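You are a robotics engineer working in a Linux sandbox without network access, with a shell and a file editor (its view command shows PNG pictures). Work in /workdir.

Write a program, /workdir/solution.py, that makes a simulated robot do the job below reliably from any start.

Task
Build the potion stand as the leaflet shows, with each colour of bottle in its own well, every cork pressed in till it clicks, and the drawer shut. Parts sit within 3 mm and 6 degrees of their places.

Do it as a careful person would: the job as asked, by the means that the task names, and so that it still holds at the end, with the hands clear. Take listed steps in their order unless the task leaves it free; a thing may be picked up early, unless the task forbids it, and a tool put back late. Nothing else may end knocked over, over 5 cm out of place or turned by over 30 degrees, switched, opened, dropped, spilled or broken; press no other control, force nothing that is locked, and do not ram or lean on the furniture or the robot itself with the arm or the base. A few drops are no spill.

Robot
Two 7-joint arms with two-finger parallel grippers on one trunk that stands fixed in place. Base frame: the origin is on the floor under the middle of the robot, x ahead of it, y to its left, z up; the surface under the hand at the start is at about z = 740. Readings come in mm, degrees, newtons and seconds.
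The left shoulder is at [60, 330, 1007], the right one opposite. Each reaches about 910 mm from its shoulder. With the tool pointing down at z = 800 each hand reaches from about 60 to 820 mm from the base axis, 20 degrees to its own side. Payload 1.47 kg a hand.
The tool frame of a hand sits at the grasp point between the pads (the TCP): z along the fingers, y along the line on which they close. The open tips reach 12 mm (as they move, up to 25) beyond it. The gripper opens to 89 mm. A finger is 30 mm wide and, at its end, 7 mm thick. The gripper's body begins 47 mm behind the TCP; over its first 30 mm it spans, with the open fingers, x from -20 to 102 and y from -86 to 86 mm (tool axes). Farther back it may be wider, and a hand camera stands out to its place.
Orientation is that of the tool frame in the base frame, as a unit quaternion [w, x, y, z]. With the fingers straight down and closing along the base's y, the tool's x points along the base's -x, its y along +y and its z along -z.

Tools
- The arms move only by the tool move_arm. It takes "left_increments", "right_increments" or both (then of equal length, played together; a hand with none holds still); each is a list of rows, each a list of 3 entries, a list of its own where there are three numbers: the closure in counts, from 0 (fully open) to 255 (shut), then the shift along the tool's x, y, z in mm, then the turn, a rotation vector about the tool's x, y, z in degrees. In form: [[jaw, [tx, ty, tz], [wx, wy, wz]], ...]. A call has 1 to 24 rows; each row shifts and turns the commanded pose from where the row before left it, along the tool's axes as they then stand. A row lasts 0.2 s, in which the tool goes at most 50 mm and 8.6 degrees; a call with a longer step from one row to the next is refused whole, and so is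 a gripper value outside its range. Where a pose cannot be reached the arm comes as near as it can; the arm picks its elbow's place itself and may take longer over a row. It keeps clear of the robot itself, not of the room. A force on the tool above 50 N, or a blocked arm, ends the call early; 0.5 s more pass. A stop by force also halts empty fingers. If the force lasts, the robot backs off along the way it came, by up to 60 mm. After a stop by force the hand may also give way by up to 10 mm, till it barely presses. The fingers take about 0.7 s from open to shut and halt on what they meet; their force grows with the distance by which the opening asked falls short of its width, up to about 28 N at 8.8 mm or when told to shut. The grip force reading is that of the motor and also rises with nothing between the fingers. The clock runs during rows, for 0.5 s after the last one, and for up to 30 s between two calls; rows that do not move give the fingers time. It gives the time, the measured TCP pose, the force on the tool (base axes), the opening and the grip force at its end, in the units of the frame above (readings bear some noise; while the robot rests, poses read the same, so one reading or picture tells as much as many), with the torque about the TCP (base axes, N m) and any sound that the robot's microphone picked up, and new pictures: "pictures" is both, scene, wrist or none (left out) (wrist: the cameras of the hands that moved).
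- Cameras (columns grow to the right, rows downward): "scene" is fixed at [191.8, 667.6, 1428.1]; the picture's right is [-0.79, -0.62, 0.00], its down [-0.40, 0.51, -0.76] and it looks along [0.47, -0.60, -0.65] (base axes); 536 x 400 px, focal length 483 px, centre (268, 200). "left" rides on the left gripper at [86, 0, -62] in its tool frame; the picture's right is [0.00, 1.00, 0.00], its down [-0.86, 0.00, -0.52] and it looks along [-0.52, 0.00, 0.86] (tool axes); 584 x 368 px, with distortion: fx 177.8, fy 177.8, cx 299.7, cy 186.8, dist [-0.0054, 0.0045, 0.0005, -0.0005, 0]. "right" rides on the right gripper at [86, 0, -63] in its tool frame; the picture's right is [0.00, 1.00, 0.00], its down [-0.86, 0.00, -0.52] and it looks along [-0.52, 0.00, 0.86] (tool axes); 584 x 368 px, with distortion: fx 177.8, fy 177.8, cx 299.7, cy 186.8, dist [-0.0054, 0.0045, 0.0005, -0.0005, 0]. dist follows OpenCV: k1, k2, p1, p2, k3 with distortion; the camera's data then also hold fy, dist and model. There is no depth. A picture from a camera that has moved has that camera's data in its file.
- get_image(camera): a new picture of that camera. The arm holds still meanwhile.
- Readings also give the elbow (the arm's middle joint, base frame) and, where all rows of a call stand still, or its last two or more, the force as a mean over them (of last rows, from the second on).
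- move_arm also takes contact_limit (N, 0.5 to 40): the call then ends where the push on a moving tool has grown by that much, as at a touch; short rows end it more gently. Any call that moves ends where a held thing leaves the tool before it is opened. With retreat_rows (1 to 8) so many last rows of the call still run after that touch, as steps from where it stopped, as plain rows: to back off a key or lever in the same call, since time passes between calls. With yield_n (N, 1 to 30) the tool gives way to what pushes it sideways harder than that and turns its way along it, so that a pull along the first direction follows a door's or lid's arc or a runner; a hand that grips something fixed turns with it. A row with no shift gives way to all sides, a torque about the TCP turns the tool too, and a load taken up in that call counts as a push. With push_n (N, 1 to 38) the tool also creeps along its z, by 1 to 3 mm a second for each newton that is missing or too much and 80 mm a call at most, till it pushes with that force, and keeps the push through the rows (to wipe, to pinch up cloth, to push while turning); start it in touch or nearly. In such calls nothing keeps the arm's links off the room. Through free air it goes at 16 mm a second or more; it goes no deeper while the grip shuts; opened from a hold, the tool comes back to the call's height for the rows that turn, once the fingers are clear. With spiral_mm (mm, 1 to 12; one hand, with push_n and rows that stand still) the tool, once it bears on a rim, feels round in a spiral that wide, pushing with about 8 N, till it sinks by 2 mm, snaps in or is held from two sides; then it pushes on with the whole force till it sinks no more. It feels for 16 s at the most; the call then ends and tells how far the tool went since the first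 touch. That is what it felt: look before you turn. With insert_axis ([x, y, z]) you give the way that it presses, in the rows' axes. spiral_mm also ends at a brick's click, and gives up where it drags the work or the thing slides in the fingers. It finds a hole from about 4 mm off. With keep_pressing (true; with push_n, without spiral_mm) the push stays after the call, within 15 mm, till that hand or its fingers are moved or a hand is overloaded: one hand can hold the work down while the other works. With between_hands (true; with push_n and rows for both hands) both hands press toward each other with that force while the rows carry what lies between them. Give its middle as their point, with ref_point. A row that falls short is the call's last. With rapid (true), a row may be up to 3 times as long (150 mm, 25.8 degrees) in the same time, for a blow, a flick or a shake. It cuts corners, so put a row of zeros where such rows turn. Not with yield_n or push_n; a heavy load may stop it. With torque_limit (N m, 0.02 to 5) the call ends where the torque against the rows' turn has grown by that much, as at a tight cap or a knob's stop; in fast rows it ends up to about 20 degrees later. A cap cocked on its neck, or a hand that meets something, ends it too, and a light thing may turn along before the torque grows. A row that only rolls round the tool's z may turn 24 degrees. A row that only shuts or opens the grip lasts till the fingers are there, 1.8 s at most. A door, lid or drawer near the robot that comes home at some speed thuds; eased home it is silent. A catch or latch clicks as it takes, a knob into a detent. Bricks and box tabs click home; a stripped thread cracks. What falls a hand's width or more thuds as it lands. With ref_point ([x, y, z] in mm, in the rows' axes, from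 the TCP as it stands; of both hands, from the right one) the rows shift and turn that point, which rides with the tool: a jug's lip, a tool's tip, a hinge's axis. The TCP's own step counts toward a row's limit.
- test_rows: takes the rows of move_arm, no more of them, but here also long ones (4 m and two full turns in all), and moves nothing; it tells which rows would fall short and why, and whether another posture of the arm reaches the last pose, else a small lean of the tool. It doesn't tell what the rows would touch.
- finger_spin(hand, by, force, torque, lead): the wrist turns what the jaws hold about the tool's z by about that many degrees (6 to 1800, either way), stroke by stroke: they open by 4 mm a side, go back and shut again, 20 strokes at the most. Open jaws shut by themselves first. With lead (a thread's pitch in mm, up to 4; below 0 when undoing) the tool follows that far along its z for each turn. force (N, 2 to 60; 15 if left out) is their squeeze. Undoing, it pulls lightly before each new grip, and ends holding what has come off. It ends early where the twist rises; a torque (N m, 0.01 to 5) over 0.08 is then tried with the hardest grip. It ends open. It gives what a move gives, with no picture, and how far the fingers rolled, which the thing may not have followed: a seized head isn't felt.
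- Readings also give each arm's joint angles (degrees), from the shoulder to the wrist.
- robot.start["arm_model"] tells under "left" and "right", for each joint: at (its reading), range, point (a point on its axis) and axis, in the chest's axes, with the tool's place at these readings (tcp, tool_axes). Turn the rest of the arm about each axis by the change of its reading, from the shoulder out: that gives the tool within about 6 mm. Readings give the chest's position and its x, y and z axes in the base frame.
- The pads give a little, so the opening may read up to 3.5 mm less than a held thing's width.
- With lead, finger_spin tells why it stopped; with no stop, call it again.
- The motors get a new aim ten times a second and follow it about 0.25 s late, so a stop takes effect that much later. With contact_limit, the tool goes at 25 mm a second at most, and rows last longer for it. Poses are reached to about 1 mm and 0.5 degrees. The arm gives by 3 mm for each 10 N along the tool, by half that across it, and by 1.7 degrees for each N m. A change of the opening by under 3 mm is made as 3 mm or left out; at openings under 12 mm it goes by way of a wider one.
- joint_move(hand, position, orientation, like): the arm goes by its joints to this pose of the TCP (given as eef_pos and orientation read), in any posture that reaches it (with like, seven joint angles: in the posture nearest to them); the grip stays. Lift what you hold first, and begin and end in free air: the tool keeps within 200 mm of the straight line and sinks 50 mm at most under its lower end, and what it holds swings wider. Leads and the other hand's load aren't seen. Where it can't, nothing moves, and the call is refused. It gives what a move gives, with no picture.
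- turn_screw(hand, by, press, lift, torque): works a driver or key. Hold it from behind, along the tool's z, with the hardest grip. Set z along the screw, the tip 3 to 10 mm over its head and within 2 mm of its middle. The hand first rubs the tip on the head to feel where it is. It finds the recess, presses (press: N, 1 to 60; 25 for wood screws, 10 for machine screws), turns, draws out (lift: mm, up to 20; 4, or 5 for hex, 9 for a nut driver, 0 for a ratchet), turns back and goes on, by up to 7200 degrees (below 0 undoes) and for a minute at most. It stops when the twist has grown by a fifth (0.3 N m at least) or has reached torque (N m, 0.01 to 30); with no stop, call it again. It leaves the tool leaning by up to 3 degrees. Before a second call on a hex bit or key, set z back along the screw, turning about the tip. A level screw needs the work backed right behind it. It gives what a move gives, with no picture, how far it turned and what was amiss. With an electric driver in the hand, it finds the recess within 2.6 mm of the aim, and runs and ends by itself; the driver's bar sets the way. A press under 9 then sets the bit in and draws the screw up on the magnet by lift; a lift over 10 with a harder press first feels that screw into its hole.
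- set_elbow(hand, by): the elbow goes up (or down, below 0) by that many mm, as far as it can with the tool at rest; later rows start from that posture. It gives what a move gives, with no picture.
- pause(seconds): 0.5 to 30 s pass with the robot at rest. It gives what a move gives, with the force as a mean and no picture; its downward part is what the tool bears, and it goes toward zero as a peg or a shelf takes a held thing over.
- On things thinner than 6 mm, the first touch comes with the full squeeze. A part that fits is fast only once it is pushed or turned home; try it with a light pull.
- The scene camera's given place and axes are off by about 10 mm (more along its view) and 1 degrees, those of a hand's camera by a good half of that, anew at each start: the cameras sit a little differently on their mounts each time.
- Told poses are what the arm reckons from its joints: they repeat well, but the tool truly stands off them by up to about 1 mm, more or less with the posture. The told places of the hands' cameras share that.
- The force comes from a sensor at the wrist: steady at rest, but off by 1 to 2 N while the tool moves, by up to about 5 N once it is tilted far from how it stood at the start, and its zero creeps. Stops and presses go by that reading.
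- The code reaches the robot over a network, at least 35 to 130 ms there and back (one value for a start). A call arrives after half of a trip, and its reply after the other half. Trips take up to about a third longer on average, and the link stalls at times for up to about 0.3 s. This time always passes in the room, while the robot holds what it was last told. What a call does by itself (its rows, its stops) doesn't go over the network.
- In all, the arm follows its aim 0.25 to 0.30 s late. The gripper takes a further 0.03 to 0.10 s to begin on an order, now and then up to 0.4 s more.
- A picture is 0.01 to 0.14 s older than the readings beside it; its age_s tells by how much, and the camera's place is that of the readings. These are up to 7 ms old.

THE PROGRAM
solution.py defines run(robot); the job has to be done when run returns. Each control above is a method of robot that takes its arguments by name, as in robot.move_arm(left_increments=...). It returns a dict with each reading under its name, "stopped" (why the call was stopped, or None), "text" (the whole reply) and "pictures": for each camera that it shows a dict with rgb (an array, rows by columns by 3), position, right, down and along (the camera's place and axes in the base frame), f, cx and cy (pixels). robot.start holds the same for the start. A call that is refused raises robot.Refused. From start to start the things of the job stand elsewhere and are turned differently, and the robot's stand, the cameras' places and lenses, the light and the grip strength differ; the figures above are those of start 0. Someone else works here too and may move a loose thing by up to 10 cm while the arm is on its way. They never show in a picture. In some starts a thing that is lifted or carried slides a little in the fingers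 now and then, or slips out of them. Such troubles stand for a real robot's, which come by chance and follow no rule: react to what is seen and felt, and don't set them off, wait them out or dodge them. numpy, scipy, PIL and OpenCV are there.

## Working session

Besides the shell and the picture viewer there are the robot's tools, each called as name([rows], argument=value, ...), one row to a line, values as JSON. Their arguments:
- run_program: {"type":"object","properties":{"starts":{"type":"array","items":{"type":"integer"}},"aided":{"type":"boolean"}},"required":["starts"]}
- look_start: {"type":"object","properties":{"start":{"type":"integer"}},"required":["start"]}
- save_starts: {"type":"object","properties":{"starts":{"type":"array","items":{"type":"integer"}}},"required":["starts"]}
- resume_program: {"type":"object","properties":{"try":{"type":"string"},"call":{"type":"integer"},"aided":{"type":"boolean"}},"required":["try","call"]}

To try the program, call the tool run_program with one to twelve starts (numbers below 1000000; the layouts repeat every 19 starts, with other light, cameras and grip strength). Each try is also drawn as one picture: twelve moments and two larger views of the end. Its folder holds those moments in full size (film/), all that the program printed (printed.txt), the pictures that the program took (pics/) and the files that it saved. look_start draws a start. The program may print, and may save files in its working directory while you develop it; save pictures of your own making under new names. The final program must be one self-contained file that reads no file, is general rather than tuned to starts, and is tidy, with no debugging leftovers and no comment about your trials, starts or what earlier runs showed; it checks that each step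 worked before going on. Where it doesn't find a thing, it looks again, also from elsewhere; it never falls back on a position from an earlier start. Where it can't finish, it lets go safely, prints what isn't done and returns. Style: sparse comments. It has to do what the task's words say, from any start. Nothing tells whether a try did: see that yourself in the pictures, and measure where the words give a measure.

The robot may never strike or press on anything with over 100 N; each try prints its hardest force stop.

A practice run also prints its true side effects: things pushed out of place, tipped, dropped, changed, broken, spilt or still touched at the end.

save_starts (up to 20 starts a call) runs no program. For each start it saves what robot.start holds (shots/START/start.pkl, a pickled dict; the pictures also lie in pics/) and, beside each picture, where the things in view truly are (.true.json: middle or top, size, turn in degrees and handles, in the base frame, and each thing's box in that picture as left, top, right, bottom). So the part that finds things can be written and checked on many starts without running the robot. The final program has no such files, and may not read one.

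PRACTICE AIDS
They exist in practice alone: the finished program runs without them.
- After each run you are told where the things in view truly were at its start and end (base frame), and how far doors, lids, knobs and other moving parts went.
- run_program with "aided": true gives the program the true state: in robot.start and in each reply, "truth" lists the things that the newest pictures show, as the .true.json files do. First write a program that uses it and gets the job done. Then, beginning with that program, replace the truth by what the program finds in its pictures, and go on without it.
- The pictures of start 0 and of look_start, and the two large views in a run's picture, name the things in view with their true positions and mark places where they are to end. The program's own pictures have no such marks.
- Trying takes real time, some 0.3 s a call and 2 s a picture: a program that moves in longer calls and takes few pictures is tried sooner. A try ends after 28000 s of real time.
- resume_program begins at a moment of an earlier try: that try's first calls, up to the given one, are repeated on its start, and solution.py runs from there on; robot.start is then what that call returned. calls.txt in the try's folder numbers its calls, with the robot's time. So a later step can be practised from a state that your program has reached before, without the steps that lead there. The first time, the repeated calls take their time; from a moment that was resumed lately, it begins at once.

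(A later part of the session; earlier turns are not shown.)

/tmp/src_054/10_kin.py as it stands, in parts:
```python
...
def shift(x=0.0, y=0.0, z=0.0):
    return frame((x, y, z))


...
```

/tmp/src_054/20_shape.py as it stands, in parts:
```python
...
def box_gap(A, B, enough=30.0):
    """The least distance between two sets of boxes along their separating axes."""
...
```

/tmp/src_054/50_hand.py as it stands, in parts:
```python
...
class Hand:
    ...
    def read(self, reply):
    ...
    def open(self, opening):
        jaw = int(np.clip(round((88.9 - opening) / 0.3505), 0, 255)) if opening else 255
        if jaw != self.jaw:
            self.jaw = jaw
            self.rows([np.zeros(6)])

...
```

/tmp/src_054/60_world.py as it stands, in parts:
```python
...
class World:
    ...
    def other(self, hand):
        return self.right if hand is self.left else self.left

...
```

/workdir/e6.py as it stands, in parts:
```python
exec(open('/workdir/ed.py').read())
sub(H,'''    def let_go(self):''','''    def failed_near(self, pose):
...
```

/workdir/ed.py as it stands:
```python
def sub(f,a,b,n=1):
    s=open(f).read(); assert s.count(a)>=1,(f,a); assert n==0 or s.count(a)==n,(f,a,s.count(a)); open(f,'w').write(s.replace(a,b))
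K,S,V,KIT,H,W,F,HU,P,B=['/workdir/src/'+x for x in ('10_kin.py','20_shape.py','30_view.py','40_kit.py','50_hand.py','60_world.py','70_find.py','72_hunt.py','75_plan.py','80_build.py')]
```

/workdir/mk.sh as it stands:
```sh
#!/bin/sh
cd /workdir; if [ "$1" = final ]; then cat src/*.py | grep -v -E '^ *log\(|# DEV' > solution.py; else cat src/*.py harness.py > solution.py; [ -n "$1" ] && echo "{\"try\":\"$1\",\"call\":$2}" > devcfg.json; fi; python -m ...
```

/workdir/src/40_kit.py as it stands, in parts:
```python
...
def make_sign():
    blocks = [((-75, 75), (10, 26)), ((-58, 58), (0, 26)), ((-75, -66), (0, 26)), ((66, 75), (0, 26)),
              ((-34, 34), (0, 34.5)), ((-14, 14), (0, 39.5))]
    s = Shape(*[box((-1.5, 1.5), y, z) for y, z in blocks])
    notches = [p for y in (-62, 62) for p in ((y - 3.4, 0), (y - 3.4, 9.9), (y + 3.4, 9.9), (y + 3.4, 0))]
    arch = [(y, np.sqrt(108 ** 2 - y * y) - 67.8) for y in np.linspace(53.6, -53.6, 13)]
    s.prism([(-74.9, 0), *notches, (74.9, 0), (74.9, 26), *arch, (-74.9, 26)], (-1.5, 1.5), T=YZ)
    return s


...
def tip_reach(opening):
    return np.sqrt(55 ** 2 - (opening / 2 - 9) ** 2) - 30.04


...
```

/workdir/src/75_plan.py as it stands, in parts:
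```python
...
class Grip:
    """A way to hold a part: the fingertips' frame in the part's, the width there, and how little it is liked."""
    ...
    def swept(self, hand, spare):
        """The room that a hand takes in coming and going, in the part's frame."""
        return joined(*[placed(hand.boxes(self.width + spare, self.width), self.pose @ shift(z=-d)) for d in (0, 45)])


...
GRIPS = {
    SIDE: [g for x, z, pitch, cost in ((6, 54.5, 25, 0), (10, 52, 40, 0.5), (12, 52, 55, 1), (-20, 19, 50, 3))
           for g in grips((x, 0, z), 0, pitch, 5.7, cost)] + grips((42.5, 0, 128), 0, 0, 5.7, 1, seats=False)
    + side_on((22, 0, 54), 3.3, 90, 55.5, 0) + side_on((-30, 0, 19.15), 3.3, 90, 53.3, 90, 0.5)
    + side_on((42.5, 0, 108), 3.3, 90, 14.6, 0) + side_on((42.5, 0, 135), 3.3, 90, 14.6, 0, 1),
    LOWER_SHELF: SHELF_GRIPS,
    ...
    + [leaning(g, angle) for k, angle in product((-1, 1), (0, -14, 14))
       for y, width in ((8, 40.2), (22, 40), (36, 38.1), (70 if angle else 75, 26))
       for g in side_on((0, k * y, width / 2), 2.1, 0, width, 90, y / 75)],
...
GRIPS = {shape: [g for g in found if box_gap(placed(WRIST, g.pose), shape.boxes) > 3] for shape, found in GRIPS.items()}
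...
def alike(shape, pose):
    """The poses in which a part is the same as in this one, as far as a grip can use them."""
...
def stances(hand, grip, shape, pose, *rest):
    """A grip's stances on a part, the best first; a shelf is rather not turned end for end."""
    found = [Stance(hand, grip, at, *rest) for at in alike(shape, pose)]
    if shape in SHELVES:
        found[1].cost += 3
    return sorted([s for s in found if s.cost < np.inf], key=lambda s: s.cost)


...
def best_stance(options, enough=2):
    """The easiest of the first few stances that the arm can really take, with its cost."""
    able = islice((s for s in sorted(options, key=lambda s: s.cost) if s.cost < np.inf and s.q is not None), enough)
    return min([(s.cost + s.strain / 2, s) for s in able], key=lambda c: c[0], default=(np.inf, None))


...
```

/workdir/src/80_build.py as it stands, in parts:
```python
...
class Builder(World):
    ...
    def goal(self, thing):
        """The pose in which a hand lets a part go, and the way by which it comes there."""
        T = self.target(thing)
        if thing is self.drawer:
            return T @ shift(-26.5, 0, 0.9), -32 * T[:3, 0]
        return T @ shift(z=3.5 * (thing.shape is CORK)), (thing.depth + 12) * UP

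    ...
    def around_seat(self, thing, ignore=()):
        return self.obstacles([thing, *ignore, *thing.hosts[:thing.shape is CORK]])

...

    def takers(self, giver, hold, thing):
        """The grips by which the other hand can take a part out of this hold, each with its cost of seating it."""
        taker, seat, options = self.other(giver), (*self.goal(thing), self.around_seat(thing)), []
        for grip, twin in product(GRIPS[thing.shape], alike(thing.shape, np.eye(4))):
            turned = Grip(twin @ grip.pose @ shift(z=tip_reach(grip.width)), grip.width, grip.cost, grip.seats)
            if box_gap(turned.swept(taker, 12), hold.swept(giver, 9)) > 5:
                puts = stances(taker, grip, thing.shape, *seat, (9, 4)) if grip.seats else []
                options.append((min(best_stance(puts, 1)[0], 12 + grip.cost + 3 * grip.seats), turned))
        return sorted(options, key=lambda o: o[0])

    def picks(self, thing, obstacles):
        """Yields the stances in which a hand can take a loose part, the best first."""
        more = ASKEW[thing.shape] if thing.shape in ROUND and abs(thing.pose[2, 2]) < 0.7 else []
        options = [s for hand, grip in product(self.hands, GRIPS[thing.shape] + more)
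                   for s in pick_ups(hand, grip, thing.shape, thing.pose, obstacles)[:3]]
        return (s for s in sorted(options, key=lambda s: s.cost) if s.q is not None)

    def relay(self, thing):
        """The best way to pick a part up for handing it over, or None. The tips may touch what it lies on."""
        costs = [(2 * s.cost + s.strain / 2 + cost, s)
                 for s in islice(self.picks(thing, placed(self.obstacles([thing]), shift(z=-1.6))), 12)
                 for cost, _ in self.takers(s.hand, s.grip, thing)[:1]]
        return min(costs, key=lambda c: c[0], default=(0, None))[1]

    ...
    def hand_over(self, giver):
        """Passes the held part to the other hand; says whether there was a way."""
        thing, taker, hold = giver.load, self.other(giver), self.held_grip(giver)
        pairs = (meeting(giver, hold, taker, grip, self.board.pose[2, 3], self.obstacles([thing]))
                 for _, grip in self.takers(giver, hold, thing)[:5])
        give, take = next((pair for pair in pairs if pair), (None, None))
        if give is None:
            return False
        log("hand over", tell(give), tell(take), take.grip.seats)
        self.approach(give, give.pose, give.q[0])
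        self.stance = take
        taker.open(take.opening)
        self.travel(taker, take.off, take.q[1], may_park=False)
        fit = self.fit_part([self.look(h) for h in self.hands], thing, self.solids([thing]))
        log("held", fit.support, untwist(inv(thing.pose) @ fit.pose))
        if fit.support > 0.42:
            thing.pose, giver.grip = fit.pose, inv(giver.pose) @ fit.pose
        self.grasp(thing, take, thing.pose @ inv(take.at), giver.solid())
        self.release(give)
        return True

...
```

```bash
cd /workdir; awk '/DROP/{f=1} f' runs/058_start133/trace.txt | grep -v roam | cut -c1-170 | head -70; cat mock.py | head -120
```

```text
[271 378s] DROP [ 26.1 -22.5   8. ] -18.18
[274 382s] TROUBLE the sign slipped out of the right hand False
[274 382s] watch 2.65 [ 26.1  26.4  -0.  133.7   2.9 -35.2  -1.2]
[279 396s] watch 2.34 [17.3 30.6  0.  82.8 38.5 64.6 -5.1]
[285 404s] stand 0.8 1315 [ 0.1 -0.5  0.5 -0.  -0.1 -0. ]
[285 404s]   part [30 34 32]
[285 404s] measure 0.31 191 [ 0.3  0.   0.4  0.1 -0.8  0.2]
[313 444s] hunt [758.6   4.4 746.1] [ 1.   0.1 -0. ] 0.8 138.58 48.27
[313 444s] levelled [ 1.7 -0.   0.   0.   0.2  0.8] 0.8 0.72 -2.07
[313 444s] found sign [758.6   4.4 746.1] [ 1.   0.1 -0. ] 0.8
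[313 444s] sits sign [  40.6  -22.8 -152.    -3.2   90.2    4.4]
[313 444s] draw l tilt20 az-87 cam-0.3 room8.0 +20 [-41.7  17.8  -0. ]
[317 460s] stand 0.84 548 [ 0.3 -0.4  0.4  0.  -0.  -0. ]
[319 464s] post 14.8 [0.3 1.  0. ]
[320 469s] pulled [-40.4  18.4   1.1] [ 2.   0.6 -0.2] None []
[323 472s] stand 0.84 622 [ 4.7 -5.3  0.6  0.   0.   2.7]
[323 472s] drawn [-34.9  14.5  14.2] 2.73
[344 501s] hunt [755.1   2.9 748.9] [1.  0.1 0. ] 0.76 266.53 82.46
[344 501s] levelled [-1.2  0.  -0.   0.  -0.6 -0.9] 0.76 0.74 -1.46
[344 501s] found sign [756.7   3.1 747.8] [1.  0.1 0. ] 0.74
[344 501s] sits sign [  71.6  -44.1 -150.5   -0.9   90.     0.8]
[344 501s] push sign l tilt18 az40 cam0.3 room1.8 +2 [-0.5 83.9 11.8] [ -7. -26.   0.] 3.03
[352 527s] confirm 0.82 112 [-0.6 -0.5  0.1 -0.3 -0.1  0.4]
[354 533s] down [ 0.3 -0.  -1.2] [0.6 0.2 1.4] stopped in row 7 (left hand): the force on the tool changed by as much as was asked; the commanded pose now lies on the row
[356 537s] slid [ -4.7 -16.1  -1.3] [ 0.3 -0.6  1.5] stopped in row 11 (left hand): the force on the tool changed by as much as was asked; the commanded pose now lies on 
[384 574s] hunt [757.3 -11.2 748.6] [ 1.   0.1 -0. ] 0.69 245.12 59.84
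[384 574s] levelled [-0.8  0.   0.  -0.   0.3 -0.6] 0.69 0.71 -2.03
[384 574s] found sign [757.8 -11.3 747.8] [1.  0.2 0. ] 0.71
[384 574s] sits sign [  71.2  -58.6 -150.5   -2.7   89.9    2.7]
[384 574s] push sign l tilt18 az20 cam-0.0 room1.6 +2 [-0.5 75.7 29.2] [-11.5  -6.6   0. ] 8.76
[389 594s] confirm 0.86 68 [ 1.3  0.4  0.   0.1 -0.1  0.3]
[391 600s] down [-0.3 -0.2 -2. ] [0.8 0.6 1. ] stopped in row 6 (left hand): the force on the tool changed by as much as was asked; the commanded pose now lies on the row
[393 603s] slid [-11.8  -6.7  -2. ] [2.4 2.  3.1] None
[422 642s] hunt [749.2 -16.1 750. ] [ 1.   0.3 -0. ] 0.88 189.43 80.56
[422 642s] levelled [ 2.2 -0.   0.   0.  -0.3 -0. ] 0.88 0.8 4.07
[422 642s] found sign [749.2 -16.1 750. ] [ 1.   0.3 -0. ] 0.88
[422 642s] sits sign [  62.2  -62.6 -148.4   -7.2   90.1    7.1]
[422 642s] TROUBLE no grip for the sign False
[442 680s] hunt [755.4 -15.8 744.4] [1.  0.3 0. ] 0.83 187.89 -inf
[442 680s] hunt [753.1 -15.6 747.6] [1.  0.3 0. ] 0.78 265.99 87.21
[442 680s] levelled [-0.1  0.  -0.   0.   0.9  0. ] 0.78 0.71 1.69
[442 680s] found sign [753.1 -15.6 747.6] [1.  0.3 0. ] 0.78
[442 680s] sits sign [  66.1  -62.4 -150.7   -7.    88.8    7.1]
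[442 680s] TROUBLE no grip for the sign False
[463 729s] hunt [751.5 -16.8 748.5] [1.  0.3 0. ] 0.89 194.57 85.73
[463 729s] levelled [-0.8 -0.  -0.  -0.  -0.9  1.1] 0.89 0.86 2.92
[463 729s] found sign [752.1 -16.3 747.8] [1.  0.2 0. ] 0.86
[463 729s] sits sign [  65.1  -63.  -150.6   -6.9   89.8    6.9]
[463 729s] pick sign l tilt14 az-76 cam-0.2 room1.0 +16
[469 748s] confirm 0.91 106 [ 0.6  1.2 -0.1  0.1  0.1  0.1]
[474 755s] closed 0.0 26 [-1.3  0.8 -3.4 -0.1 -0.1  0.1] [-0.2  1.2  6.5]
[476 758s] TROUBLE the fingers missed the sign False
[498 786s] hunt [751.7 -15.9 748.7] [1.  0.2 0. ] 0.87 191.95 79.81
[498 786s] levelled [ 1.   0.  -0.   0.   0.8  1.6] 0.87 0.86 3.16
[498 786s] found sign [752.5 -15.2 747.7] [1.  0.2 0. ] 0.86
"""Planning-only simulation: python mock.py seed0 seed1 [chaos]"""
exec(open('/workdir/d.py').read())
RUNS={0:'027_start19',1:'025_start1',2:'027_start21',3:'026_start22',4:'027_start23',5:'026_start24',6:'027_start25',7:'027_start26',8:'027_start27',9:'026_start28',10:'027_start29',11:'025_start11',12:'025_start12',13:'026_start32',14:'027_start52',15:'025_start15',16:'026_start35',17:'026_start36',18:'026_start37'}
def layout(k):
    f=f'/tmp/layout{k}.pkl'
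    if not os.path.exists(f):
        S=[s for s in states(RUNS[k]) if s['kind']=='look' and not any(l for _,_,l,_ in s['post'])][0]
        with open(f'/workdir/runs/{RUNS[k]}/log.pkl','rb') as g: st=_unpack(pickle.load(g))
        pickle.dump((st,S['post']),open(f,'wb'))
    return pickle.load(open(f,'rb'))
class Mock:
    Refused=_Refused
    def __init__(s,start):
        s.start=start; s.r={k:v for k,v in start.items() if k!='pictures'}; s.r['text']=''; s.width={'left':0,'right':0}; s.calls=0; s.short=0
        s.ch={k:Chain(start,k) for k in s.width}
    def pose(s,k):
        w,x,y,z=s.r[k+'_orientation']; return frame(s.r[k+'_eef_pos'],Rotation.from_quat([x,y,z,w]).as_matrix())
    def put(s,k,T,q):
        x,y,z,w=Rotation.from_matrix(T[:3,:3]).as_quat(); s.r[k+'_orientation']=[w,x,y,z]; s.r[k+'_eef_pos']=T[:3,3]; s.r[k+'_joint angles']=q
    def move_arm(s,**kw):
        k='left' if 'left_increments' in kw else 'right'; T=s.pose(k); q=np.array(s.r[k+'_joint angles']); s.calls+=1
        for jaw,t,w in kw[k+'_increments']:
            T=T@twist(np.r_[t,w])
            if any(t) or any(w):
                Q,ok=s.ch[k].solve(T,q,margin=0); q=Q[0]
                if not ok[0]: T=s.ch[k].forward(q)[0][0]; s.short+=1; break
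        if jaw<255: s.width[k]=0
        s.r[k+'_opening']=max(s.width[k],88.9-.3505*jaw,0); s.put(k,T,q); return dict(s.r)
    def joint_move(s,hand,position,orientation,like):
        w,x,y,z=orientation; s.calls+=1; s.put(hand,frame(position,Rotation.from_quat([x,y,z,w]).as_matrix()),np.array(like)); return dict(s.r)
    def pause(s,**kw): return dict(s.r)
LOG=[]
def log(*a):
    LOG.append(a)
    if VERBOSE and a[0] not in ('peck','closed','short','sits','watch','pushed'): _bi.print('   ',*[x.round(1) if isinstance(x,np.ndarray) else x for x in a])
def print(*a): pass
VERBOSE=False
class Sim(Builder):
    def __init__(s,k,seed,chaos):
        start,state=layout(k); super().__init__(Mock(start)); s.rng=np.random.default_rng(seed); s.chaos=chaos; s.events=[]
        for t,(nm,p,l,pl) in zip(s.things,state): t.pose,t.lost=p,l
    def get_bearings(s): pass
    def take_stock(s): pass
    def look(s,h): return None
    def scatter(s,t,centre,radius,rests,tries=200):
        for _ in range(tries):
            a,r=s.rng.uniform(0,2*np.pi),radius*np.sqrt(s.rng.random()); p=centre+r*np.array([np.cos(a),np.sin(a),0]); p[2]=s.height(p)
            T=frame(p)@spin('z',s.rng.uniform(0,360))@rests[s.rng.integers(len(rests))]
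            bx=placed(t.shape.boxes,T); low=carry(inv(s.board.pose),corners(bx))
            if box_gap(bx,s.solids([t]))>1 and low[:,0].min()>-275 and low[:,0].max()<115+200*(np.abs(low[:,1]).min()>230) and all(s.height(c)<=p[2]+.1 for c in corners(bx)):
                t.pose=T; s.events.append(f'{t.name[:14]}@{carry(inv(s.board.pose),p)[:2].round()} z{T[:3,2].round(1)}'); log('EVENT',s.events[-1]); return
    def confirm(s,t,view):
        if s.rng.random()<s.chaos and (t.shape in ROUND or t is s.drawer):
            rest=max(resting(t),key=lambda R:R[2,:3]@t.pose[2,:3])
            s.scatter(t,corners(t.boxes()).mean(0),100,[rest]); t.lost=True; raise Trouble(f'{t.name} moved')
    def seek(s,t): t.lost=False
    def grasp(s,t,st,c,o):
        op=st.hand.open
        def open_(w):
            if w==0: s.robot.width[st.hand.side]=st.grip.width
            op(w)
        st.hand.open=open_
        try: super().grasp(t,st,c,o)
        finally: del st.hand.open
    def pick(s,t,st):
        super().pick(t,st); h=st.hand
        if t.shape in ROUND:
            k=1 if t.shape is CORK else .5; e=s.rng.normal(size=6)*np.array([.6,.2,.6,.5,2.2,.5])*k; A=shift(z=tip_reach(h.width)-5)
            s.slide=A@twist(e)@inv(A)
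        else: s.slide=np.eye(4)
        if s.rng.random()<s.chaos*.7:
            h.let_go(); s.robot.width[h.side]=0; h.rows([np.zeros(6)]); t.lost=True
            c=corners(t.boxes()).mean(0); c=c+(s.target(t)[:3,3]-c)*s.rng.random()**2
            s.scatter(t,c,70,resting(t)); raise Trouble(f'{t.name} dropped')
    def fit_part(s,V,t,o):
        class f: support=0; pose=t.pose
        return f
    def measure(s,t):
        h=s.holder(t)
        if h: h.grip=s.slide@h.grip; s.slide=np.eye(4); t.pose=h.pose@h.grip
        else: t.pose=s.target(t)
        return True
    def watch(s,*a,**k):
        if WATCH: super().watch(*a,**k)
    def deep_enough(s,*a): return True
    def feel(s,hand,goal,*a): hand.go(goal); return True
    def shove(s,*a): super().shove(*a); return True, False
    def set_down(s,st):
        t=st.hand.load; super().set_down(st); t.pose=st.at
        if t.shape is CORK and -.95<t.pose[2,2]<-.3:
            a=np.degrees(np.arctan2(t.pose[1,2],t.pose[0,2])); p=t.pose[:3,3].copy(); p[2]=s.height(p); t.pose=frame(p)@spin('z',a)@resting(t)[0]
    def drag(s,t):
        ok=super().drag(t)
        if ok:
            t.pose=moved(t.pose,[l for l in LOG if l[0]=='drag'][-1][4]); c=corners(t.boxes()); t.pose=moved(t.pose,(max(map(s.height,c))-c[:,2].min())*UP)
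        return ok
WATCH=False
def one(seed,chaos,k=None):
    k=seed%19 if k is None else k; LOG.clear(); t0=time.time(); b=Sim(k,seed,chaos)
    try: b.build(); b.leave(); err=''
    except Exception: err=_tb.format_exc()[-500:]
    tr=[str(l[1]) for l in LOG if l[0]=='TROUBLE' and not str(l[1]).endswith(('moved','dropped'))]
    nd=[t.name for t in b.parts if not t.done]
    _bi.print(seed,'L%d'%k,f'{time.time()-t0:.0f}s','calls',b.robot.calls,'short',b.robot.short,'ev',len(b.events),{w:sum(l[0]==w for l in LOG) for w in ('set down','drag','hand over') if any(l[0]==w for l in LOG)},'NOT DONE %s %s'%(nd[:2],b.events) if nd else 'ok',list(dict.fromkeys(tr))[:4] or '',err,flush=True)
    return b
if __name__=='__main__' and len(sys.argv)>2:
    VERBOSE='v' in sys.argv; WATCH='w' in sys.argv
    for seed in range(int(sys.argv[1]),int(sys.argv[2])): one(seed,float(sys.argv[3]) if len(sys.argv)>3 else 0)
```

```bash
cd /workdir; grep -h -E "closed [0-9.]+ 26 " runs/05*/trace.txt | cut -c1-100 | head -30; echo; grep -h -E "closed [0-9.]+ (38.1|40|40.2) " runs/05*/trace.txt | awk '{print $4,$5}' | sort | uniq -c | head -40; echo; grep -c "hand over" runs/05[0-8]*/trace.txt | grep -v ":0"
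```

```text
[442 687s] closed 0.0 26 [-0.4  0.6 -1.  -0.1 -0.1 -0.1] [0.3 0.1 1.6]
[378 558s] closed 0.0 26 [ 0.9 -0.7 -1.4 -0.  -0.   0.1] [-1.4  0.2  2.9]
[423 641s] closed 0.0 26 [-0.6 -0.3 -2.1  0.2 -0.3  0.2] [0.1 0.8 3.3]
[455 703s] closed 0.0 26 [ 1.1 -0.2 -3.6  0.3  0.3 -0. ] [-1.7 -0.6  4.9]
[497 783s] closed 0.0 26 [-0.1 -0.2 -2.8  0.1  0.2 -0.1] [-2.5  1.6  5.9]
[547 876s] closed 0.0 26 [ 1.5  1.  -3.   0.   0.3  0. ] [-3.3  0.   5.6]
[596 969s] closed 30.4 26 [-0.4 -0.2 -1.  -0.1 -0.1 -0.1] [-0.1  0.2  2.7]
[642 1057s] closed 0.0 26 [ 1.  -1.3 -2.4 -0.1 -0.  -0.1] [-2.3  0.4  6.1]
[720 1205s] closed 0.0 26 [ 0.  -0.2 -0.7  0.2  0.1  0. ] [ 0.6  0.1 -0.2]
[468 814s] closed 28.0 26 [ 0.2 -0.4 -0.   0.2  0.2  0. ] [-1.6 -0.3  2.5]
[365 558s] closed 27.9 26 [ 0.   0.1 -0.7  0.2  0.1  0.1] [-0.4  0.4  1.2]
[352 530s] closed 0.0 26 [-0.2  0.4 -2.4  0.2 -0.1  0. ] [-0.8  0.8  4.1]
[392 608s] closed 0.0 26 [ 0.3 -0.5 -1.6  0.2  0.1 -0. ] [-0.5  0.4  4.5]
[512 847s] closed 0.0 26 [ 0.6 -0.9 -2.6  0.   0.2 -0.1] [-0.5  0.1  4.7]
[541 906s] closed 0.0 26 [-0.2 -0.5 -0.6 -0.2  0.1 -0.1] [-0.9 -0.7  1.9]
[375 587s] closed 0.0 26 [ 0.6 -0.2 -2.2 -0.2  0.4 -0.1] [-0.5  0.1  4.4]
[413 662s] closed 0.0 26 [-0.7 -0.5 -2.4 -0.1 -0.1  0. ] [-0.1  0.1  4. ]
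[450 740s] closed 0.0 26 [ 0.4 -0.3 -2.2  0.  -0.1  0.2] [-1.6  0.7  4.3]
[492 832s] closed 28.0 26 [ 0.2 -0.2 -0.1 -0.2  0.1  0.1] [-0.4 -0.5  0.6]
[423 697s] closed 0.0 26 [ 0.5  0.  -2.5 -0.2  0.  -0. ] [-0.5  0.4  2.5]
[463 781s] closed 27.9 26 [ 0.3 -0.5 -0.4 -0.1  0.2 -0. ] [-0.8  0.4  3. ]
[741 1315s] closed 0.0 26 [ 1.1  0.1 -2.4 -0.1  0.1  0.1] [-2.  -0.2  3.7]
[361 563s] closed 27.9 26 [-0.1 -0.9 -0.6  0.3  0.1 -0.3] [0.9 0.2 3.4]
[360 578s] closed 28.0 26 [ 0.3  0.6  0.1 -0.3  0.3  0.2] [ 0.1 -0.1  3.5]
[461 733s] closed 0.0 26 [ 0.9 -0.1 -2.8  0.2  0.1  0.1] [-1.2 -0.1  2.9]
[500 806s] closed 28.1 26 [-0.   0.5  1.8  0.2 -0.2 -0. ] [-0.7  0.2  2.7]
[558 895s] closed 29.2 26 [-0.2  0.7 -0.2  0.1 -0.   0.2] [-0.4 -0.5  0. ]
[568 905s] closed 29.2 26 [ 0.4  0.4  0.3 -0.2 -0.3  0.3] [-0.5 -0.4  0.1]
[589 931s] closed 29.2 26 [ 0.  -0.2  0.3 -0.2  0.   0.4] [-0.9 -0.8  1.3]
[523 903s] closed 27.6 26 [ 0.6  0.4 -0.5  0.1 -0.   0. ] [-1.8  0.6  3.3]

      2 0.0 38.1
      6 37.4 38.1
      2 37.5 38.1
      2 37.6 38.1
      1 38.2 38.1
      5 38.9 40.2

runs/053_start135/trace.txt:1
runs/054_start131/trace.txt:1
runs/054_start132/trace.txt:1
runs/054_start134/trace.txt:1
runs/054_start136/trace.txt:1
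runs/057_start119/trace.txt:1
runs/057_start132/trace.txt:1
runs/057_start134/trace.txt:1
runs/057_start135/trace.txt:1
runs/057_start136/trace.txt:1
runs/058_start128/trace.txt:14
runs/058_start131/trace.txt:3
```

```bash
cd /workdir; cp -r src /tmp/src_058; python - <<'E'
exec(open('/workdir/ed.py').read())
sub(KIT,"blocks = [((-75, 75), (10, 26)), ((-58, 58), (0, 26)), ((-75, -66), (0, 26)), ((66, 75), (0, 26)),",
"blocks = [((-75, 75), (10, 28)), ((-58, 58), (0, 28)), ((-75, -66), (0, 28)), ((66, 75), (0, 28)),")
sub(P,"(70 if angle else 75, 26))","(70 if angle else 75, 28))")
sub(B,'''        """The grips by which the other hand can take a part out of this hold, each with its cost of seating it."""
        taker, seat, options = self.other(giver), (*self.goal(thing), self.around_seat(thing)), []
        for grip, twin in product(GRIPS[thing.shape], alike(thing.shape, np.eye(4))):
            turned = Grip(twin @ grip.pose @ shift(z=tip_reach(grip.width)), grip.width, grip.cost, grip.seats)
            if box_gap(turned.swept(taker, 12), hold.swept(giver, 9)) > 5:
                puts = stances(taker, grip, thing.shape, *seat, (9, 4)) if grip.seats else []
                options.append((min(best_stance(puts, 1)[0], 12 + grip.cost + 3 * grip.seats), turned))
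        return sorted(options, key=lambda o: o[0])
''','''        """The grips by which the other hand can take a part out of this hold, each with its cost of seating it.

        Looking ahead, a grip that can't seat it is liked better if the giver could take it back and seat it."""
        taker, seat = self.other(giver), (*self.goal(thing), self.around_seat(thing))
        turned = {Grip(twin @ g.pose @ shift(z=tip_reach(g.width)), g.width, g.cost, g.seats): g
                  for g, twin in product(GRIPS[thing.shape], alike(thing.shape, np.eye(4)))}

        @cache
        def seating(hand, grip):
            puts = stances(hand, turned[grip], thing.shape, *seat, (9, 4)) if grip.seats else []
            return best_stance(puts, 1)[0]

        def beside(hand, held, choice):
            taken = held.swept(hand, 9)
            return (grip for grip in choice if box_gap(grip.swept(self.other(hand), 12), taken) > 5)

        costs = {g: min(seating(taker, g), 12 + g.cost + 3 * g.seats) for g in beside(giver, hold, turned)}
        if ahead and min(costs.values(), default=0) >= 12:
            back = [grip for grip in turned if seating(giver, grip) < np.inf]
            costs = {grip: cost + 9 * (not any(beside(taker, grip, back))) for grip, cost in costs.items()}
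        return sorted([(cost, grip) for grip, cost in costs.items()], key=lambda o: o[0])
''')
sub(B,"def takers(self, giver, hold, thing):","def takers(self, giver, hold, thing, ahead=False):")
sub(B,"for _, grip in self.takers(giver, hold, thing)[:5])","for _, grip in self.takers(giver, hold, thing, ahead=True)[:5])")
E
./mk.sh; cat d.py | head -80; cat t132.py
```

```text
"""All dev helpers in one namespace: exec(open('d.py').read())"""
exec(open('/workdir/dev.py').read())
exec(compile(open('/workdir/harness.py').read(),'harness.py','exec'))
import io,contextlib,os
def stock(path,fresh=False):
    path='/workdir/runs/'+path; c=path+'/stock.pkl'; b=Builder(Tape(None,path))
    if fresh or not os.path.exists(c):
        b.calibrate(); V=b.take_stock()
        pickle.dump(([(t.pose,t.lost) for t in b.things],[(h.mount.x,h.white) for h in b.hands]),open(c,'wb'))
    P,H=pickle.load(open(c,'rb'))[-2:]
    for t,p in zip(b.things,P): t.pose,t.lost=p
    for h,p in zip(b.hands,H): h.mount.x,h.white=getattr(p[0],'x',p[0]),p[1]
    return b
def replay(path,upto=None,quiet=True):
    """Replays a run up to a call; returns the Builder and the views taken."""
    seen=[]; keep=[]
    o1,o2=World.look,Builder.__init__
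    def look(s,h): v=o1(s,h); seen.append(v); v.n=s.robot.n; return v
    def init(s,r): keep.append(s); o2(s,r)
    World.look,Builder.__init__=look,init
    try:
        with contextlib.redirect_stdout(io.StringIO() if quiet else sys.stdout): _run(Tape(None,'/workdir/runs/'+path,upto))
    except (EndOfLog,Trouble) as e: print(e)
    World.look,Builder.__init__=o1,o2
    return keep[0],seen
_logs={}
def getlog(path):
    if path not in _logs: _logs[path]=_load('/workdir/runs/'+path)
    return _logs[path]
def states(path):
    out=[]
    with open(f'/workdir/runs/{path}/states.pkl','rb') as f:
        while True:
            try: out.append(pickle.load(f))
            except Exception: return out
def at(path,n,when='post',kind=None):
    """Builder, thing and views at the last measure/look up to call n."""
    S=[s for s in states(path) if s['n']<=n and kind in (None,s['kind'])][-1]; L=getlog(path); n=S['n']
    class R: start=_unpack(L[0]); Refused=_Refused
    b=Builder(R); by={t.name:t for t in b.things}
    for t,(nm,p,l,pl) in zip(b.things,S[when]): t.pose,t.lost,t.placed,t.done=p,l,pl,pl
    for h,(p,q,o,m,ld,w),wh in zip(b.hands,S['hands'],S['white']):
        h.pose,h.aimed,h.q,h.opening,h.mount.x,h.width,h.white=p,p,q,o,m,w,wh
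        if ld: h.load,h.grip=by[ld],inv(p)@by[ld].pose
    V=[]
    for k,w in zip((n-1,n),S['wob']) if S['kind']=='measure' else [(n,np.zeros(6))]:
        h=getattr(b,L[k][1]['camera'])
        v=View(_unpack(L[k][2])['pictures'][h.side],h.mount,joined(h.own_blockers(h.pose),grown(b.other(h).solid(),1))); v.white=h.white
        if when=='post': v.wobble.x=w
        V.append(v)
    return b,by.get(S['thing']),V
exec(open('d.py').read())
def chk(run,n,p,zax):
    b,_,V=at(run,n,kind='look'); s=b.sign
    z=unit(np.array([*zax,0.])); 
    old=s.pose; k=np.sign(old[2,0]); x=k*UP
    s.pose=frame(p,np.c_[x,np.cross(z,x),z]); s.lost=False
    t=time.time(); st=b.relay(s); print(run,n,'relay',st and (tell(st),st.grip.pose[:3,3],st.grip.width),time.time()-t)
    if not st:
        t=time.time(); st=next(b.rockings(s),None); print('  rock',st and (tell(st),carry(inv(s.pose),st.at[:3,3]),st.way),time.time()-t)
chk('057_start128',401,(683.7,107.2,747.4),(1,np.tan(np.radians(2+0.6))))
chk('057_start128',434,(686.2,73.9,747.4),(1,np.tan(np.radians(2+4.2))))
chk('057_start128',434,(683.,100.9,747.4),(1,np.tan(np.radians(2+12))))
chk('057_start128',434,(683.,100.9,747.4),(1,np.tan(np.radians(2-12))))
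chk('057_start133',498,(753.1,-28.3,747.9),(1,np.tan(np.radians(17))))
chk('057_start133',344,(756.4,2.5,747.9),(1,np.tan(np.radians(8.5))))
```

```bash
cd /workdir; cat src/20_shape.py src/30_view.py
```

```text
# ---------------------------------------------------------------- solids

def box(x, y, z, T=np.eye(4)):
    """One oriented box as rows: three axes, the centre, the half sizes."""
    low, high = np.sort([x, y, z], axis=1).T
    return placed(np.vstack([np.eye(3), (low + high) / 2, (high - low) / 2])[None], T)


def placed(boxes, T):
    out = boxes.copy()
    out[:, :4] = boxes[:, :4] @ T[:3, :3].T
    out[:, 3] += T[:3, 3]
    return out


def grown(boxes, by):
    out = boxes.copy()
    out[:, 4] = np.maximum(out[:, 4] + by, 0.05)
    return out


def joined(*boxes):
    return np.concatenate([np.zeros((0, 5, 3)), *boxes])


def drum(r, z, T=np.eye(4)):
    return joined(*[box((-r, r), (-0.41 * r, 0.41 * r), z, T @ spin("z", a)) for a in (0, 45, 90, 135)])


def corners(boxes):
    signs = np.array(list(product((-1, 1), repeat=3)))
    return (boxes[:, None, 3] + (signs * boxes[:, None, 4]) @ boxes[:, :3]).reshape(-1, 3)


def first_hit(origin, rays, boxes):
    """How far along each ray, in ray lengths, it enters the nearest box."""
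    if not len(boxes):
        return np.full(len(rays), np.inf)
    if len(rays) > 2000:
        return np.concatenate([first_hit(origin, rays[i:i + 2000], boxes) for i in range(0, len(rays), 2000)])
    o = np.einsum("mij,mj->im", boxes[:, :3], origin - boxes[:, 3])
    near, far = 0.0, np.inf
    for k in range(3):
        d = 1 / (rays @ boxes[:, k].T + 1e-12)
        middle, half = -o[k] * d, boxes[:, 4, k] * np.abs(d)
        near, far = np.maximum(near, middle - half), np.minimum(far, middle + half)
    return np.where(near < far, near, np.inf).min(1)


def point_gaps(P, boxes):
    axes = boxes[:, :3].transpose(1, 0, 2)
    d = np.abs(P @ axes.transpose(0, 2, 1) - (axes * boxes[:, 3]).sum(2)[:, None]) - boxes[:, 4].T[:, None]
    return np.sqrt((np.maximum(d, 0) ** 2).sum(0)) + np.minimum(d.max(0), 0)


def box_gap(A, B, enough=30.0):
    """The least distance between two sets of boxes along their separating axes."""
    i, j = np.nonzero(point_gaps(A[:, 3], B) - np.linalg.norm(A[:, 4], axis=1)[:, None] < enough)
    a, b = A[i], B[j]
    R = np.einsum("nik,njk->ijn", a[:, :3], b[:, :3], order="C")
    t = np.einsum("nik,nk->in", a[:, :3], b[:, 3] - a[:, 3], order="C")[:, None]
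    S, p, q, u, v = np.abs(R), a[:, 4].T[:, None], b[:, 4].T, [1, 2, 0], [2, 0, 1]
    faces = np.maximum(np.abs(t[:, 0]) - p[:, 0] - (S * q).sum(1), np.abs((t * R).sum(0)) - q - (S * p).sum(0))
    skew = np.abs(t[v] * R[u] - t[u] * R[v]) - p[u] * S[v] - p[v] * S[u] - q[u] * S[:, v] - q[v] * S[:, u]
    skew = np.where(S < 0.99999, skew / np.sqrt(np.maximum(1 - R * R, 1e-9)), -np.inf)
    return np.maximum(faces.max(0), skew.max((0, 1))).min(initial=enough)


def rectangle(x, y):
    return [(x[0], y[0]), (x[1], y[0]), (x[1], y[1]), (x[0], y[1])]


def circle(x, y, r, n=24):
    return [(x + r * np.cos(a), y + r * np.sin(a)) for a in np.arange(n) * 2 * np.pi / n]


class Shape:
    """Edge samples for the cameras, and boxes for occlusion and clearance.

    A sample holds a point, its step along the edge and the normals of the two faces that meet there.
    Its style: drawn as an outline only; brighter than what lies behind; first face brighter than the second.
    """

    def __init__(self, *boxes):
        self.samples, self.styles, self.boxes = np.zeros((0, 4, 3)), np.zeros((0, 3)), joined(*boxes)

    @cached_property
    def filling(self):
        """Points strewn evenly through the boxes."""
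        rng, volumes = np.random.default_rng(0), self.boxes[:, 4].prod(1)
        boxes = self.boxes[rng.choice(len(volumes), 400, p=volumes / volumes.sum())]
        return boxes[:, 3] + np.einsum("ni,nij->nj", rng.uniform(-1, 1, (400, 3)) * boxes[:, 4], boxes[:, :3])

    def edge(self, a, b, n1, n2, style=(0, 0, 0), T=np.eye(4), pitch=3.0):
        a, b = np.asarray(a, float), np.asarray(b, float)
        n = max(1, int(np.linalg.norm(b - a) / pitch + 0.3))
        rows = np.array([[a + (b - a) * (i + 0.5) / n, (b - a) / n, n1, n2] for i in range(n)]) @ T[:3, :3].T
        rows[:, 0] += T[:3, 3]
        self.samples = np.concatenate([self.samples, rows])
        self.styles = np.concatenate([self.styles, np.tile(style, (n, 1))])

    def rim(self, outline, z, up=1, style=(0, 0, 0), T=np.eye(4)):
        """A loop of edges round a face; anticlockwise for a solid, clockwise for a hole. With no up it is painted."""
        for a, b in zip(outline, outline[1:] + outline[:1]):
            wall = unit((b[1] - a[1], a[0] - b[0], 0))
            self.edge((*a, z), (*b, z), (0, 0, up) if up else wall, wall, style, T)

    def prism(self, outline, z, style=(0, 0, 0), T=np.eye(4)):
        self.rim(outline, z[0], -1, style, T)
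        self.rim(outline, z[1], 1, style, T)
        for a, b, c in zip(outline[-1:] + outline[:-1], outline, outline[1:] + outline[:1]):
            n1, n2 = unit((b[1] - a[1], a[0] - b[0], 0)), unit((c[1] - b[1], b[0] - c[0], 0))
            if np.cross(n1, n2)[2] > 0.5:
                self.edge((*b, z[0]), (*b, z[1]), n1, n2, (0, style[1], 0), T)

    def lathe(self, profile, marks=(), T=np.eye(4), n=24):
        """A solid of revolution from (radius, height) pairs; marks are painted rings."""
        profile = np.array(profile, float)
        slope = np.diff(profile, axis=0)
        normals = unit(np.c_[slope[:, 1], -slope[:, 0]])
        half = np.pi / n

        def at(rz, a):
            return rz[0] * np.cos(a), rz[0] * np.sin(a), rz[1]

        for a in np.arange(n) * 2 * half:
            for p, q, m in zip(profile, profile[1:], normals):
                if abs(m[0]) > 0.3:
                    self.edge(at(p, a), at(q, a), at(m, a - half), at(m, a + half), (1, 0, 0), T)
            rings = list(zip(profile[1:], normals, normals[1:])) + [(p, (1, 0), (1, 0)) for p in marks]
            for p, m1, m2 in rings:
                smooth = 0.7 < np.dot(m1, m2) < 1
                chord = (p[0] / np.cos(half), p[1])
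                self.edge(at(chord, a - half), at(chord, a + half), at(m1, a), at(m2, a), (smooth, 0, 0), T)


def compound(parts):
    """One rigid shape out of (shape, pose) pairs."""
    s = Shape(*[placed(shape.boxes, T) for shape, T in parts])
    s.samples = np.concatenate([shape.samples @ T[:3, :3].T + np.outer((1, 0, 0, 0), T[:3, 3]) for shape, T in parts])
    s.styles = np.concatenate([shape.styles for shape, _ in parts])
    return s


# ---------------------------------------------------------------- pictures

class Unknown:
    """A small rigid motion to be estimated, with the spread expected of it."""

    def __init__(self, spread):
        self.x, self.spread = np.zeros(6), np.array(spread, float)


class Lens:
    """A camera at a place: what it would show, without a picture."""

    def __init__(self, picture, told, mount, blockers, wobble=(0.6, 0.12)):
        self.told, self.mount, self.blockers = told, mount, blockers
        self.wobble = Unknown(np.repeat(wobble, 3))
        self.focal = np.array([picture["f"], picture.get("fy", picture["f"])])
        self.centre = np.array([picture["cx"], picture["cy"]])
        self.dist = np.array(picture.get("dist", np.zeros(5)), float)
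        self.size = np.array(picture["rgb"].shape[1::-1])

    @property
    def pose(self):
        return self.told @ twist(self.mount.x) @ twist(self.wobble.x)

    def pixels(self, C):
        """Pixels of points given in the camera's frame."""
        z = np.maximum(C[..., 2], 1.0)
        x, y = np.clip(C[..., 0] / z, -2.5, 2.5), np.clip(C[..., 1] / z, -2.5, 2.5)
        k1, k2, p1, p2, k3 = self.dist
        r = x * x + y * y
        g = 1 + r * (k1 + r * (k2 + r * k3))
        bent = [x * g + 2 * p1 * x * y + p2 * (r + 2 * x * x), y * g + p1 * (r + 2 * y * y) + 2 * p2 * x * y]
        return np.stack(bent, -1) * self.focal + self.centre

    def project(self, P):
        return self.pixels(carry(inv(self.pose), P))

    def rays(self, uv):
        """Rays of unit depth through pixels, in the base frame."""
        K = np.array([[self.focal[0], 0, self.centre[0]], [0, self.focal[1], self.centre[1]], [0, 0, 1]])
        xy = cv2.undistortPoints(np.float64(uv).reshape(-1, 1, 2), K, self.dist)[:, 0]
        return np.c_[xy, np.ones(len(xy))] @ self.pose[:3, :3].T

    def shows(self, P, boxes=joined(), border=3):
        T = self.pose
        C = carry(inv(T), P)
        uv = self.pixels(C)
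        ok = (C[:, 2] > 20) & (uv > border).all(1) & (uv < self.size - 1 - border).all(1)
        ok[ok] = first_hit(T[:3, 3], P[ok] - T[:3, 3], joined(self.blockers, boxes)) > 1
        return ok

    def outline(self, shape, T, others=joined(), most=None):
        """The edges of a shape that this view shows: points, pixels, normals, brighter side, lengths.

        A normal is one pixel long, or 0.6 mm where that is more: the shapes are no truer than that."""
        eye = self.pose[:3, 3]
        sight = unit(carry(inv(T), eye) - shape.samples[:, 0])
        first, second = np.einsum("nki,ni->kn", shape.samples[:, 2:], sight) > 0
        pick = np.nonzero((first ^ second) | (first & (shape.styles[:, 0] == 0)))[0]
        if most and len(pick) > most:
            pick = pick[np.linspace(0, len(pick) - 1, most).astype(int)]
        boxes = joined(placed(grown(shape.boxes, -0.5), T), others)
        pick = pick[self.shows(carry(T, shape.samples[pick, 0]), boxes)]
        P, step, n1, n2 = (shape.samples[pick] @ T[:3, :3].T).transpose(1, 0, 2)
        P = P + T[:3, 3]
        across = unit(np.cross(step, P - eye))
        uv, along, aside = self.project(np.array([P, P + step * 0.1, P + across * 0.1]))
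        along = (along - uv) * 10
        normal = unit(along[:, ::-1] * (1, -1))
        scale = 10 * ((aside - uv) * normal).sum(1, keepdims=True)
        across, normal = across * np.sign(scale), normal * np.clip(0.6 * np.abs(scale), 1, 4)
        brighter = np.where((first ^ second)[pick], -shape.styles[pick, 1] * np.sign((across * (n1 + n2)).sum(1)),
                            shape.styles[pick, 2] * np.sign((across * (n1 - n2)).sum(1)))
        return P, uv, normal, brighter, np.minimum(np.linalg.norm(along, axis=1) / 3, 1)


def camera_pose(picture):
    axes = np.array([picture[k] for k in ("right", "down", "along")]).T
    return frame(picture["position"], Rotation.from_matrix(axes).as_matrix())


class View(Lens):
    def __init__(self, picture, mount, blockers, wobble=(0.6, 0.12)):
        super().__init__(picture, camera_pose(picture), mount, blockers, wobble)
        rgb = np.float32(picture["rgb"])
        self.image = cv2.GaussianBlur(rgb, (0, 0), 0.6)
        grain = np.median(np.abs(self.image - cv2.GaussianBlur(rgb, (0, 0), 1.5)))
        self.faint = 1.0 + 2.5 * grain

    def edges(self, uv, normal, brighter, reach):
        """Offsets along the normals to the nearest clear edges, and their strengths from 0 to 1."""
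        s = np.arange(-np.ceil(reach) - 1, np.ceil(reach) + 1.1, 0.5)
        line = uv[:, None] + normal[:, None] * s[:, None]
        along = (normal[:, ::-1] * (1, -1))[:, None]
        profile = sum(cv2.remap(self.image, np.float32(line + k * along), None, cv2.INTER_CUBIC,
                                borderMode=cv2.BORDER_REPLICATE) for k in (-0.8, 0, 0.8)) / 3
        slope = profile[:, 2:] - profile[:, :-2]
        g = np.linalg.norm(slope, axis=2) * (slope.sum(2) * brighter[:, None] >= 0)
        left, middle, right, s = g[:, :-2], g[:, 1:-1], g[:, 2:], s[2:-2]
        peak = (middle >= left) & (middle > right)
        merit = peak * np.sqrt(np.maximum(middle - self.faint, 0)) * np.exp(-(s / reach) ** 2)
        best = np.arange(len(uv)), merit.argmax(1)
        a, b, c = left[best], middle[best], right[best]
        offset = s[best[1]] + np.clip(0.25 * (a - c) / np.minimum(a - 2 * b + c, -1e-6), -0.3, 0.3)
        return offset, (merit[best] > 0) * np.clip((b / self.faint - 1) / 2, 0, 1)

    @cached_property
    def nearness(self):
        """For eight directions, how near each pixel is to an edge of that direction."""
        image = cv2.GaussianBlur(self.image, (0, 0), 0.6)
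        gx, gy = (cv2.Sobel(image, cv2.CV_32F, *d, scale=1 / 8) for d in ((1, 0), (0, 1)))
        xx, yy, xy = (gx * gx).sum(2), (gy * gy).sum(2), (gx * gy).sum(2)
        g, angle = np.sqrt(np.hypot(xx - yy, 2 * xy)), np.arctan2(2 * xy, xx - yy) / 2
        v, u = np.float32(np.indices(g.shape))
        ridge = np.all([g >= cv2.remap(g, u + k * np.cos(angle), v + k * np.sin(angle), cv2.INTER_LINEAR)
                        for k in (-1, 1)], 0)
        g = ridge * np.maximum(g - 0.7 * self.faint, 0)
        g = g / (g + 0.5 * self.faint + 0.02 * image.mean(2))
        maps = np.float32([g * np.clip((np.abs(np.cos(angle - a)) - 0.85) / 0.11, 0, 1)
                           for a in np.arange(8) * np.pi / 8])
        for k in range(4):
            kernel = cv2.getStructuringElement(cv2.MORPH_RECT if k % 2 else cv2.MORPH_CROSS, (3, 3))
            maps = np.maximum(maps, [cv2.dilate(m, kernel) * (4 - k) / (5 - k) for m in maps])
        return np.float16(cv2.GaussianBlur(np.vstack(maps - 0.4 * maps.mean(0)), (0, 0), 0.6)).reshape(maps.shape)

    def match(self, P, normal, weight):
        """Edge scores of many placings P[k] of the same outline."""
        u, v = np.clip(np.rint(self.project(P)), 0, self.size - 1).astype(int).transpose(2, 0, 1)
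        direction = np.rint(np.arctan2(normal[:, 1], normal[:, 0]) * 8 / np.pi).astype(int) % 8
        return self.nearness[direction, v, u] @ weight


# ---------------------------------------------------------------- fitting shapes to pictures

class Fit(Unknown):
    """A shape near a pose; spread holds in the anchor's frame. Only the listed views count, if any."""

    def __init__(self, shape, pose, spread, anchor=None, views=None):
        super().__init__(spread)
        self.shape, self.guess, self.views = shape, pose, views
        self.anchor = frame(pose[:3, 3]) if anchor is None else anchor
        self.support = self.seen = 0.0

    @property
    def pose(self):
        return self.anchor @ twist(self.x) @ inv(self.anchor) @ self.guess

    def boxes(self):
        return placed(grown(self.shape.boxes, 0.6), self.pose)

    def scatter(self, views, others=joined(), rounds=5, count=300):
        """Random search for the start of the fit."""
        rng = np.random.default_rng(0)
        width = self.spread.copy()
        for _ in range(rounds):
            X = self.x + rng.normal(size=(count, 6)) * width * (np.arange(count) > 0)[:, None]
            R = self.anchor[:3, :3] @ Rotation.from_rotvec(np.radians(X[:, 3:])).as_matrix()
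            score, total = -0.004 * ((X / self.spread) ** 2).sum(1), 1e-9
            matches = np.zeros(count)
            for view in self.views or views:
                P, _, normal, _, weight = view.outline(self.shape, self.pose, others, 250)
                P = carry(inv(self.anchor @ twist(self.x)), P)
                matches += view.match(P @ R.transpose(0, 2, 1) + carry(self.anchor, X[:, None, :3]), normal, weight)
                total += weight.sum()
            elite = X[np.argsort(-score - matches / total)[:count // 15]]
            self.x, width = elite[0], 0.75 * elite.std(0) + 0.2 * width


class Problem:
    """Fits seen in views. Unknown are the fits, the wobble of views that aren't steady and, if asked, the mounts."""

    def __init__(self, views, fits, others=joined(), mounts=False, steady=False):
        self.views, self.fits, self.others = views, fits, others
        cameras = [v.wobble for v in views if not steady] + [v.mount for v in views if mounts]
        self.unknowns = list(dict.fromkeys(fits + cameras))
        self.columns = {u: slice(6 * i, 6 * i + 6) for i, u in enumerate(self.unknowns)}
        self.prior = np.concatenate([u.spread for u in self.unknowns]) ** -2.0

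    def equations(self):
        for view, (i, fit) in product(self.views, enumerate(self.fits)):
            if fit.views and view not in fit.views:
                continue
            around = joined(self.others, *[f.boxes() for f in self.fits if f is not fit])
            P, uv, normal, brighter, length = view.outline(fit.shape, fit.pose, around)
            if not len(P):
                continue
            pull = (((view.project(P + 0.1 * np.eye(3)[:, None]) - uv) * normal).sum(2) / (normal ** 2).sum(1)).T * 10
            J = np.zeros((len(P), len(self.prior)))
            for unknown, T, sign in ((fit, fit.anchor @ twist(fit.x), 1), (view.wobble, view.pose, -1),
                                     (view.mount, view.pose, -1)):
                if unknown in self.columns:
                    lever = np.radians(np.cross(P - T[:3, 3], pull))
                    J[:, self.columns[unknown]] = sign * np.c_[pull @ T[:3, :3], lever @ T[:3, :3]]
            yield view, (uv, normal, brighter), J, length, np.full(len(P), i)

    def solve(self, reaches=(3, 2, 1.5, 1.2)):
        """Robust least squares on the edges. Each fit learns how much of it was seen, and how well it agrees."""
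        for reach in reaches:
            rows = [(*view.edges(*marks, reach), *rest) for view, marks, *rest in self.equations()]
            if not rows:
                return
            offset, strength, J, length, owner = map(np.concatenate, zip(*rows))
            x = np.concatenate([u.x for u in self.unknowns])
            step = np.zeros(len(x))
            for scale in (1.0, 0.6, 0.4, 0.35):
                weight = 4 * strength * length / (1 + ((offset - J @ step) / (scale * reach)) ** 2) ** 2
                normal = J.T @ (J * weight[:, None]) + np.diag(self.prior)
                step = np.linalg.solve(normal, J.T @ (weight * offset) - self.prior * x)
            for u in self.unknowns:
                u.x = u.x + step[self.columns[u]]
        agree = np.minimum(2 * strength, 1) * np.exp(-((offset - J @ step) / 0.8) ** 2)
        for i, fit in enumerate(self.fits):
            fit.seen = length[owner == i].sum()
            fit.support = (agree * length)[owner == i].sum() / (fit.seen + 2)

    def doubt(self, joints, weights):
        """How uncertain the views leave the first fit's place, at the worst of these (point, other fit) pairs."""
        normal = np.diag(self.prior) + sum(J.T @ (J * length[:, None]) for _, _, J, length, _ in self.equations())
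        covariance, worst = np.linalg.inv(normal), 0.0
        for p, other in joints:
            A = np.zeros((3, len(normal)))
            for fit, sign in (self.fits[0], 1), (other, -1):
                R, lever = fit.anchor[:3, :3], p - fit.anchor[:3, 3]
                A[:, self.columns[fit]] = sign * np.c_[R, np.radians(np.cross(R.T, lever)).T]
            worst = max(worst, np.diag(A @ covariance @ A.T) @ weights)
        return np.sqrt(worst)
```

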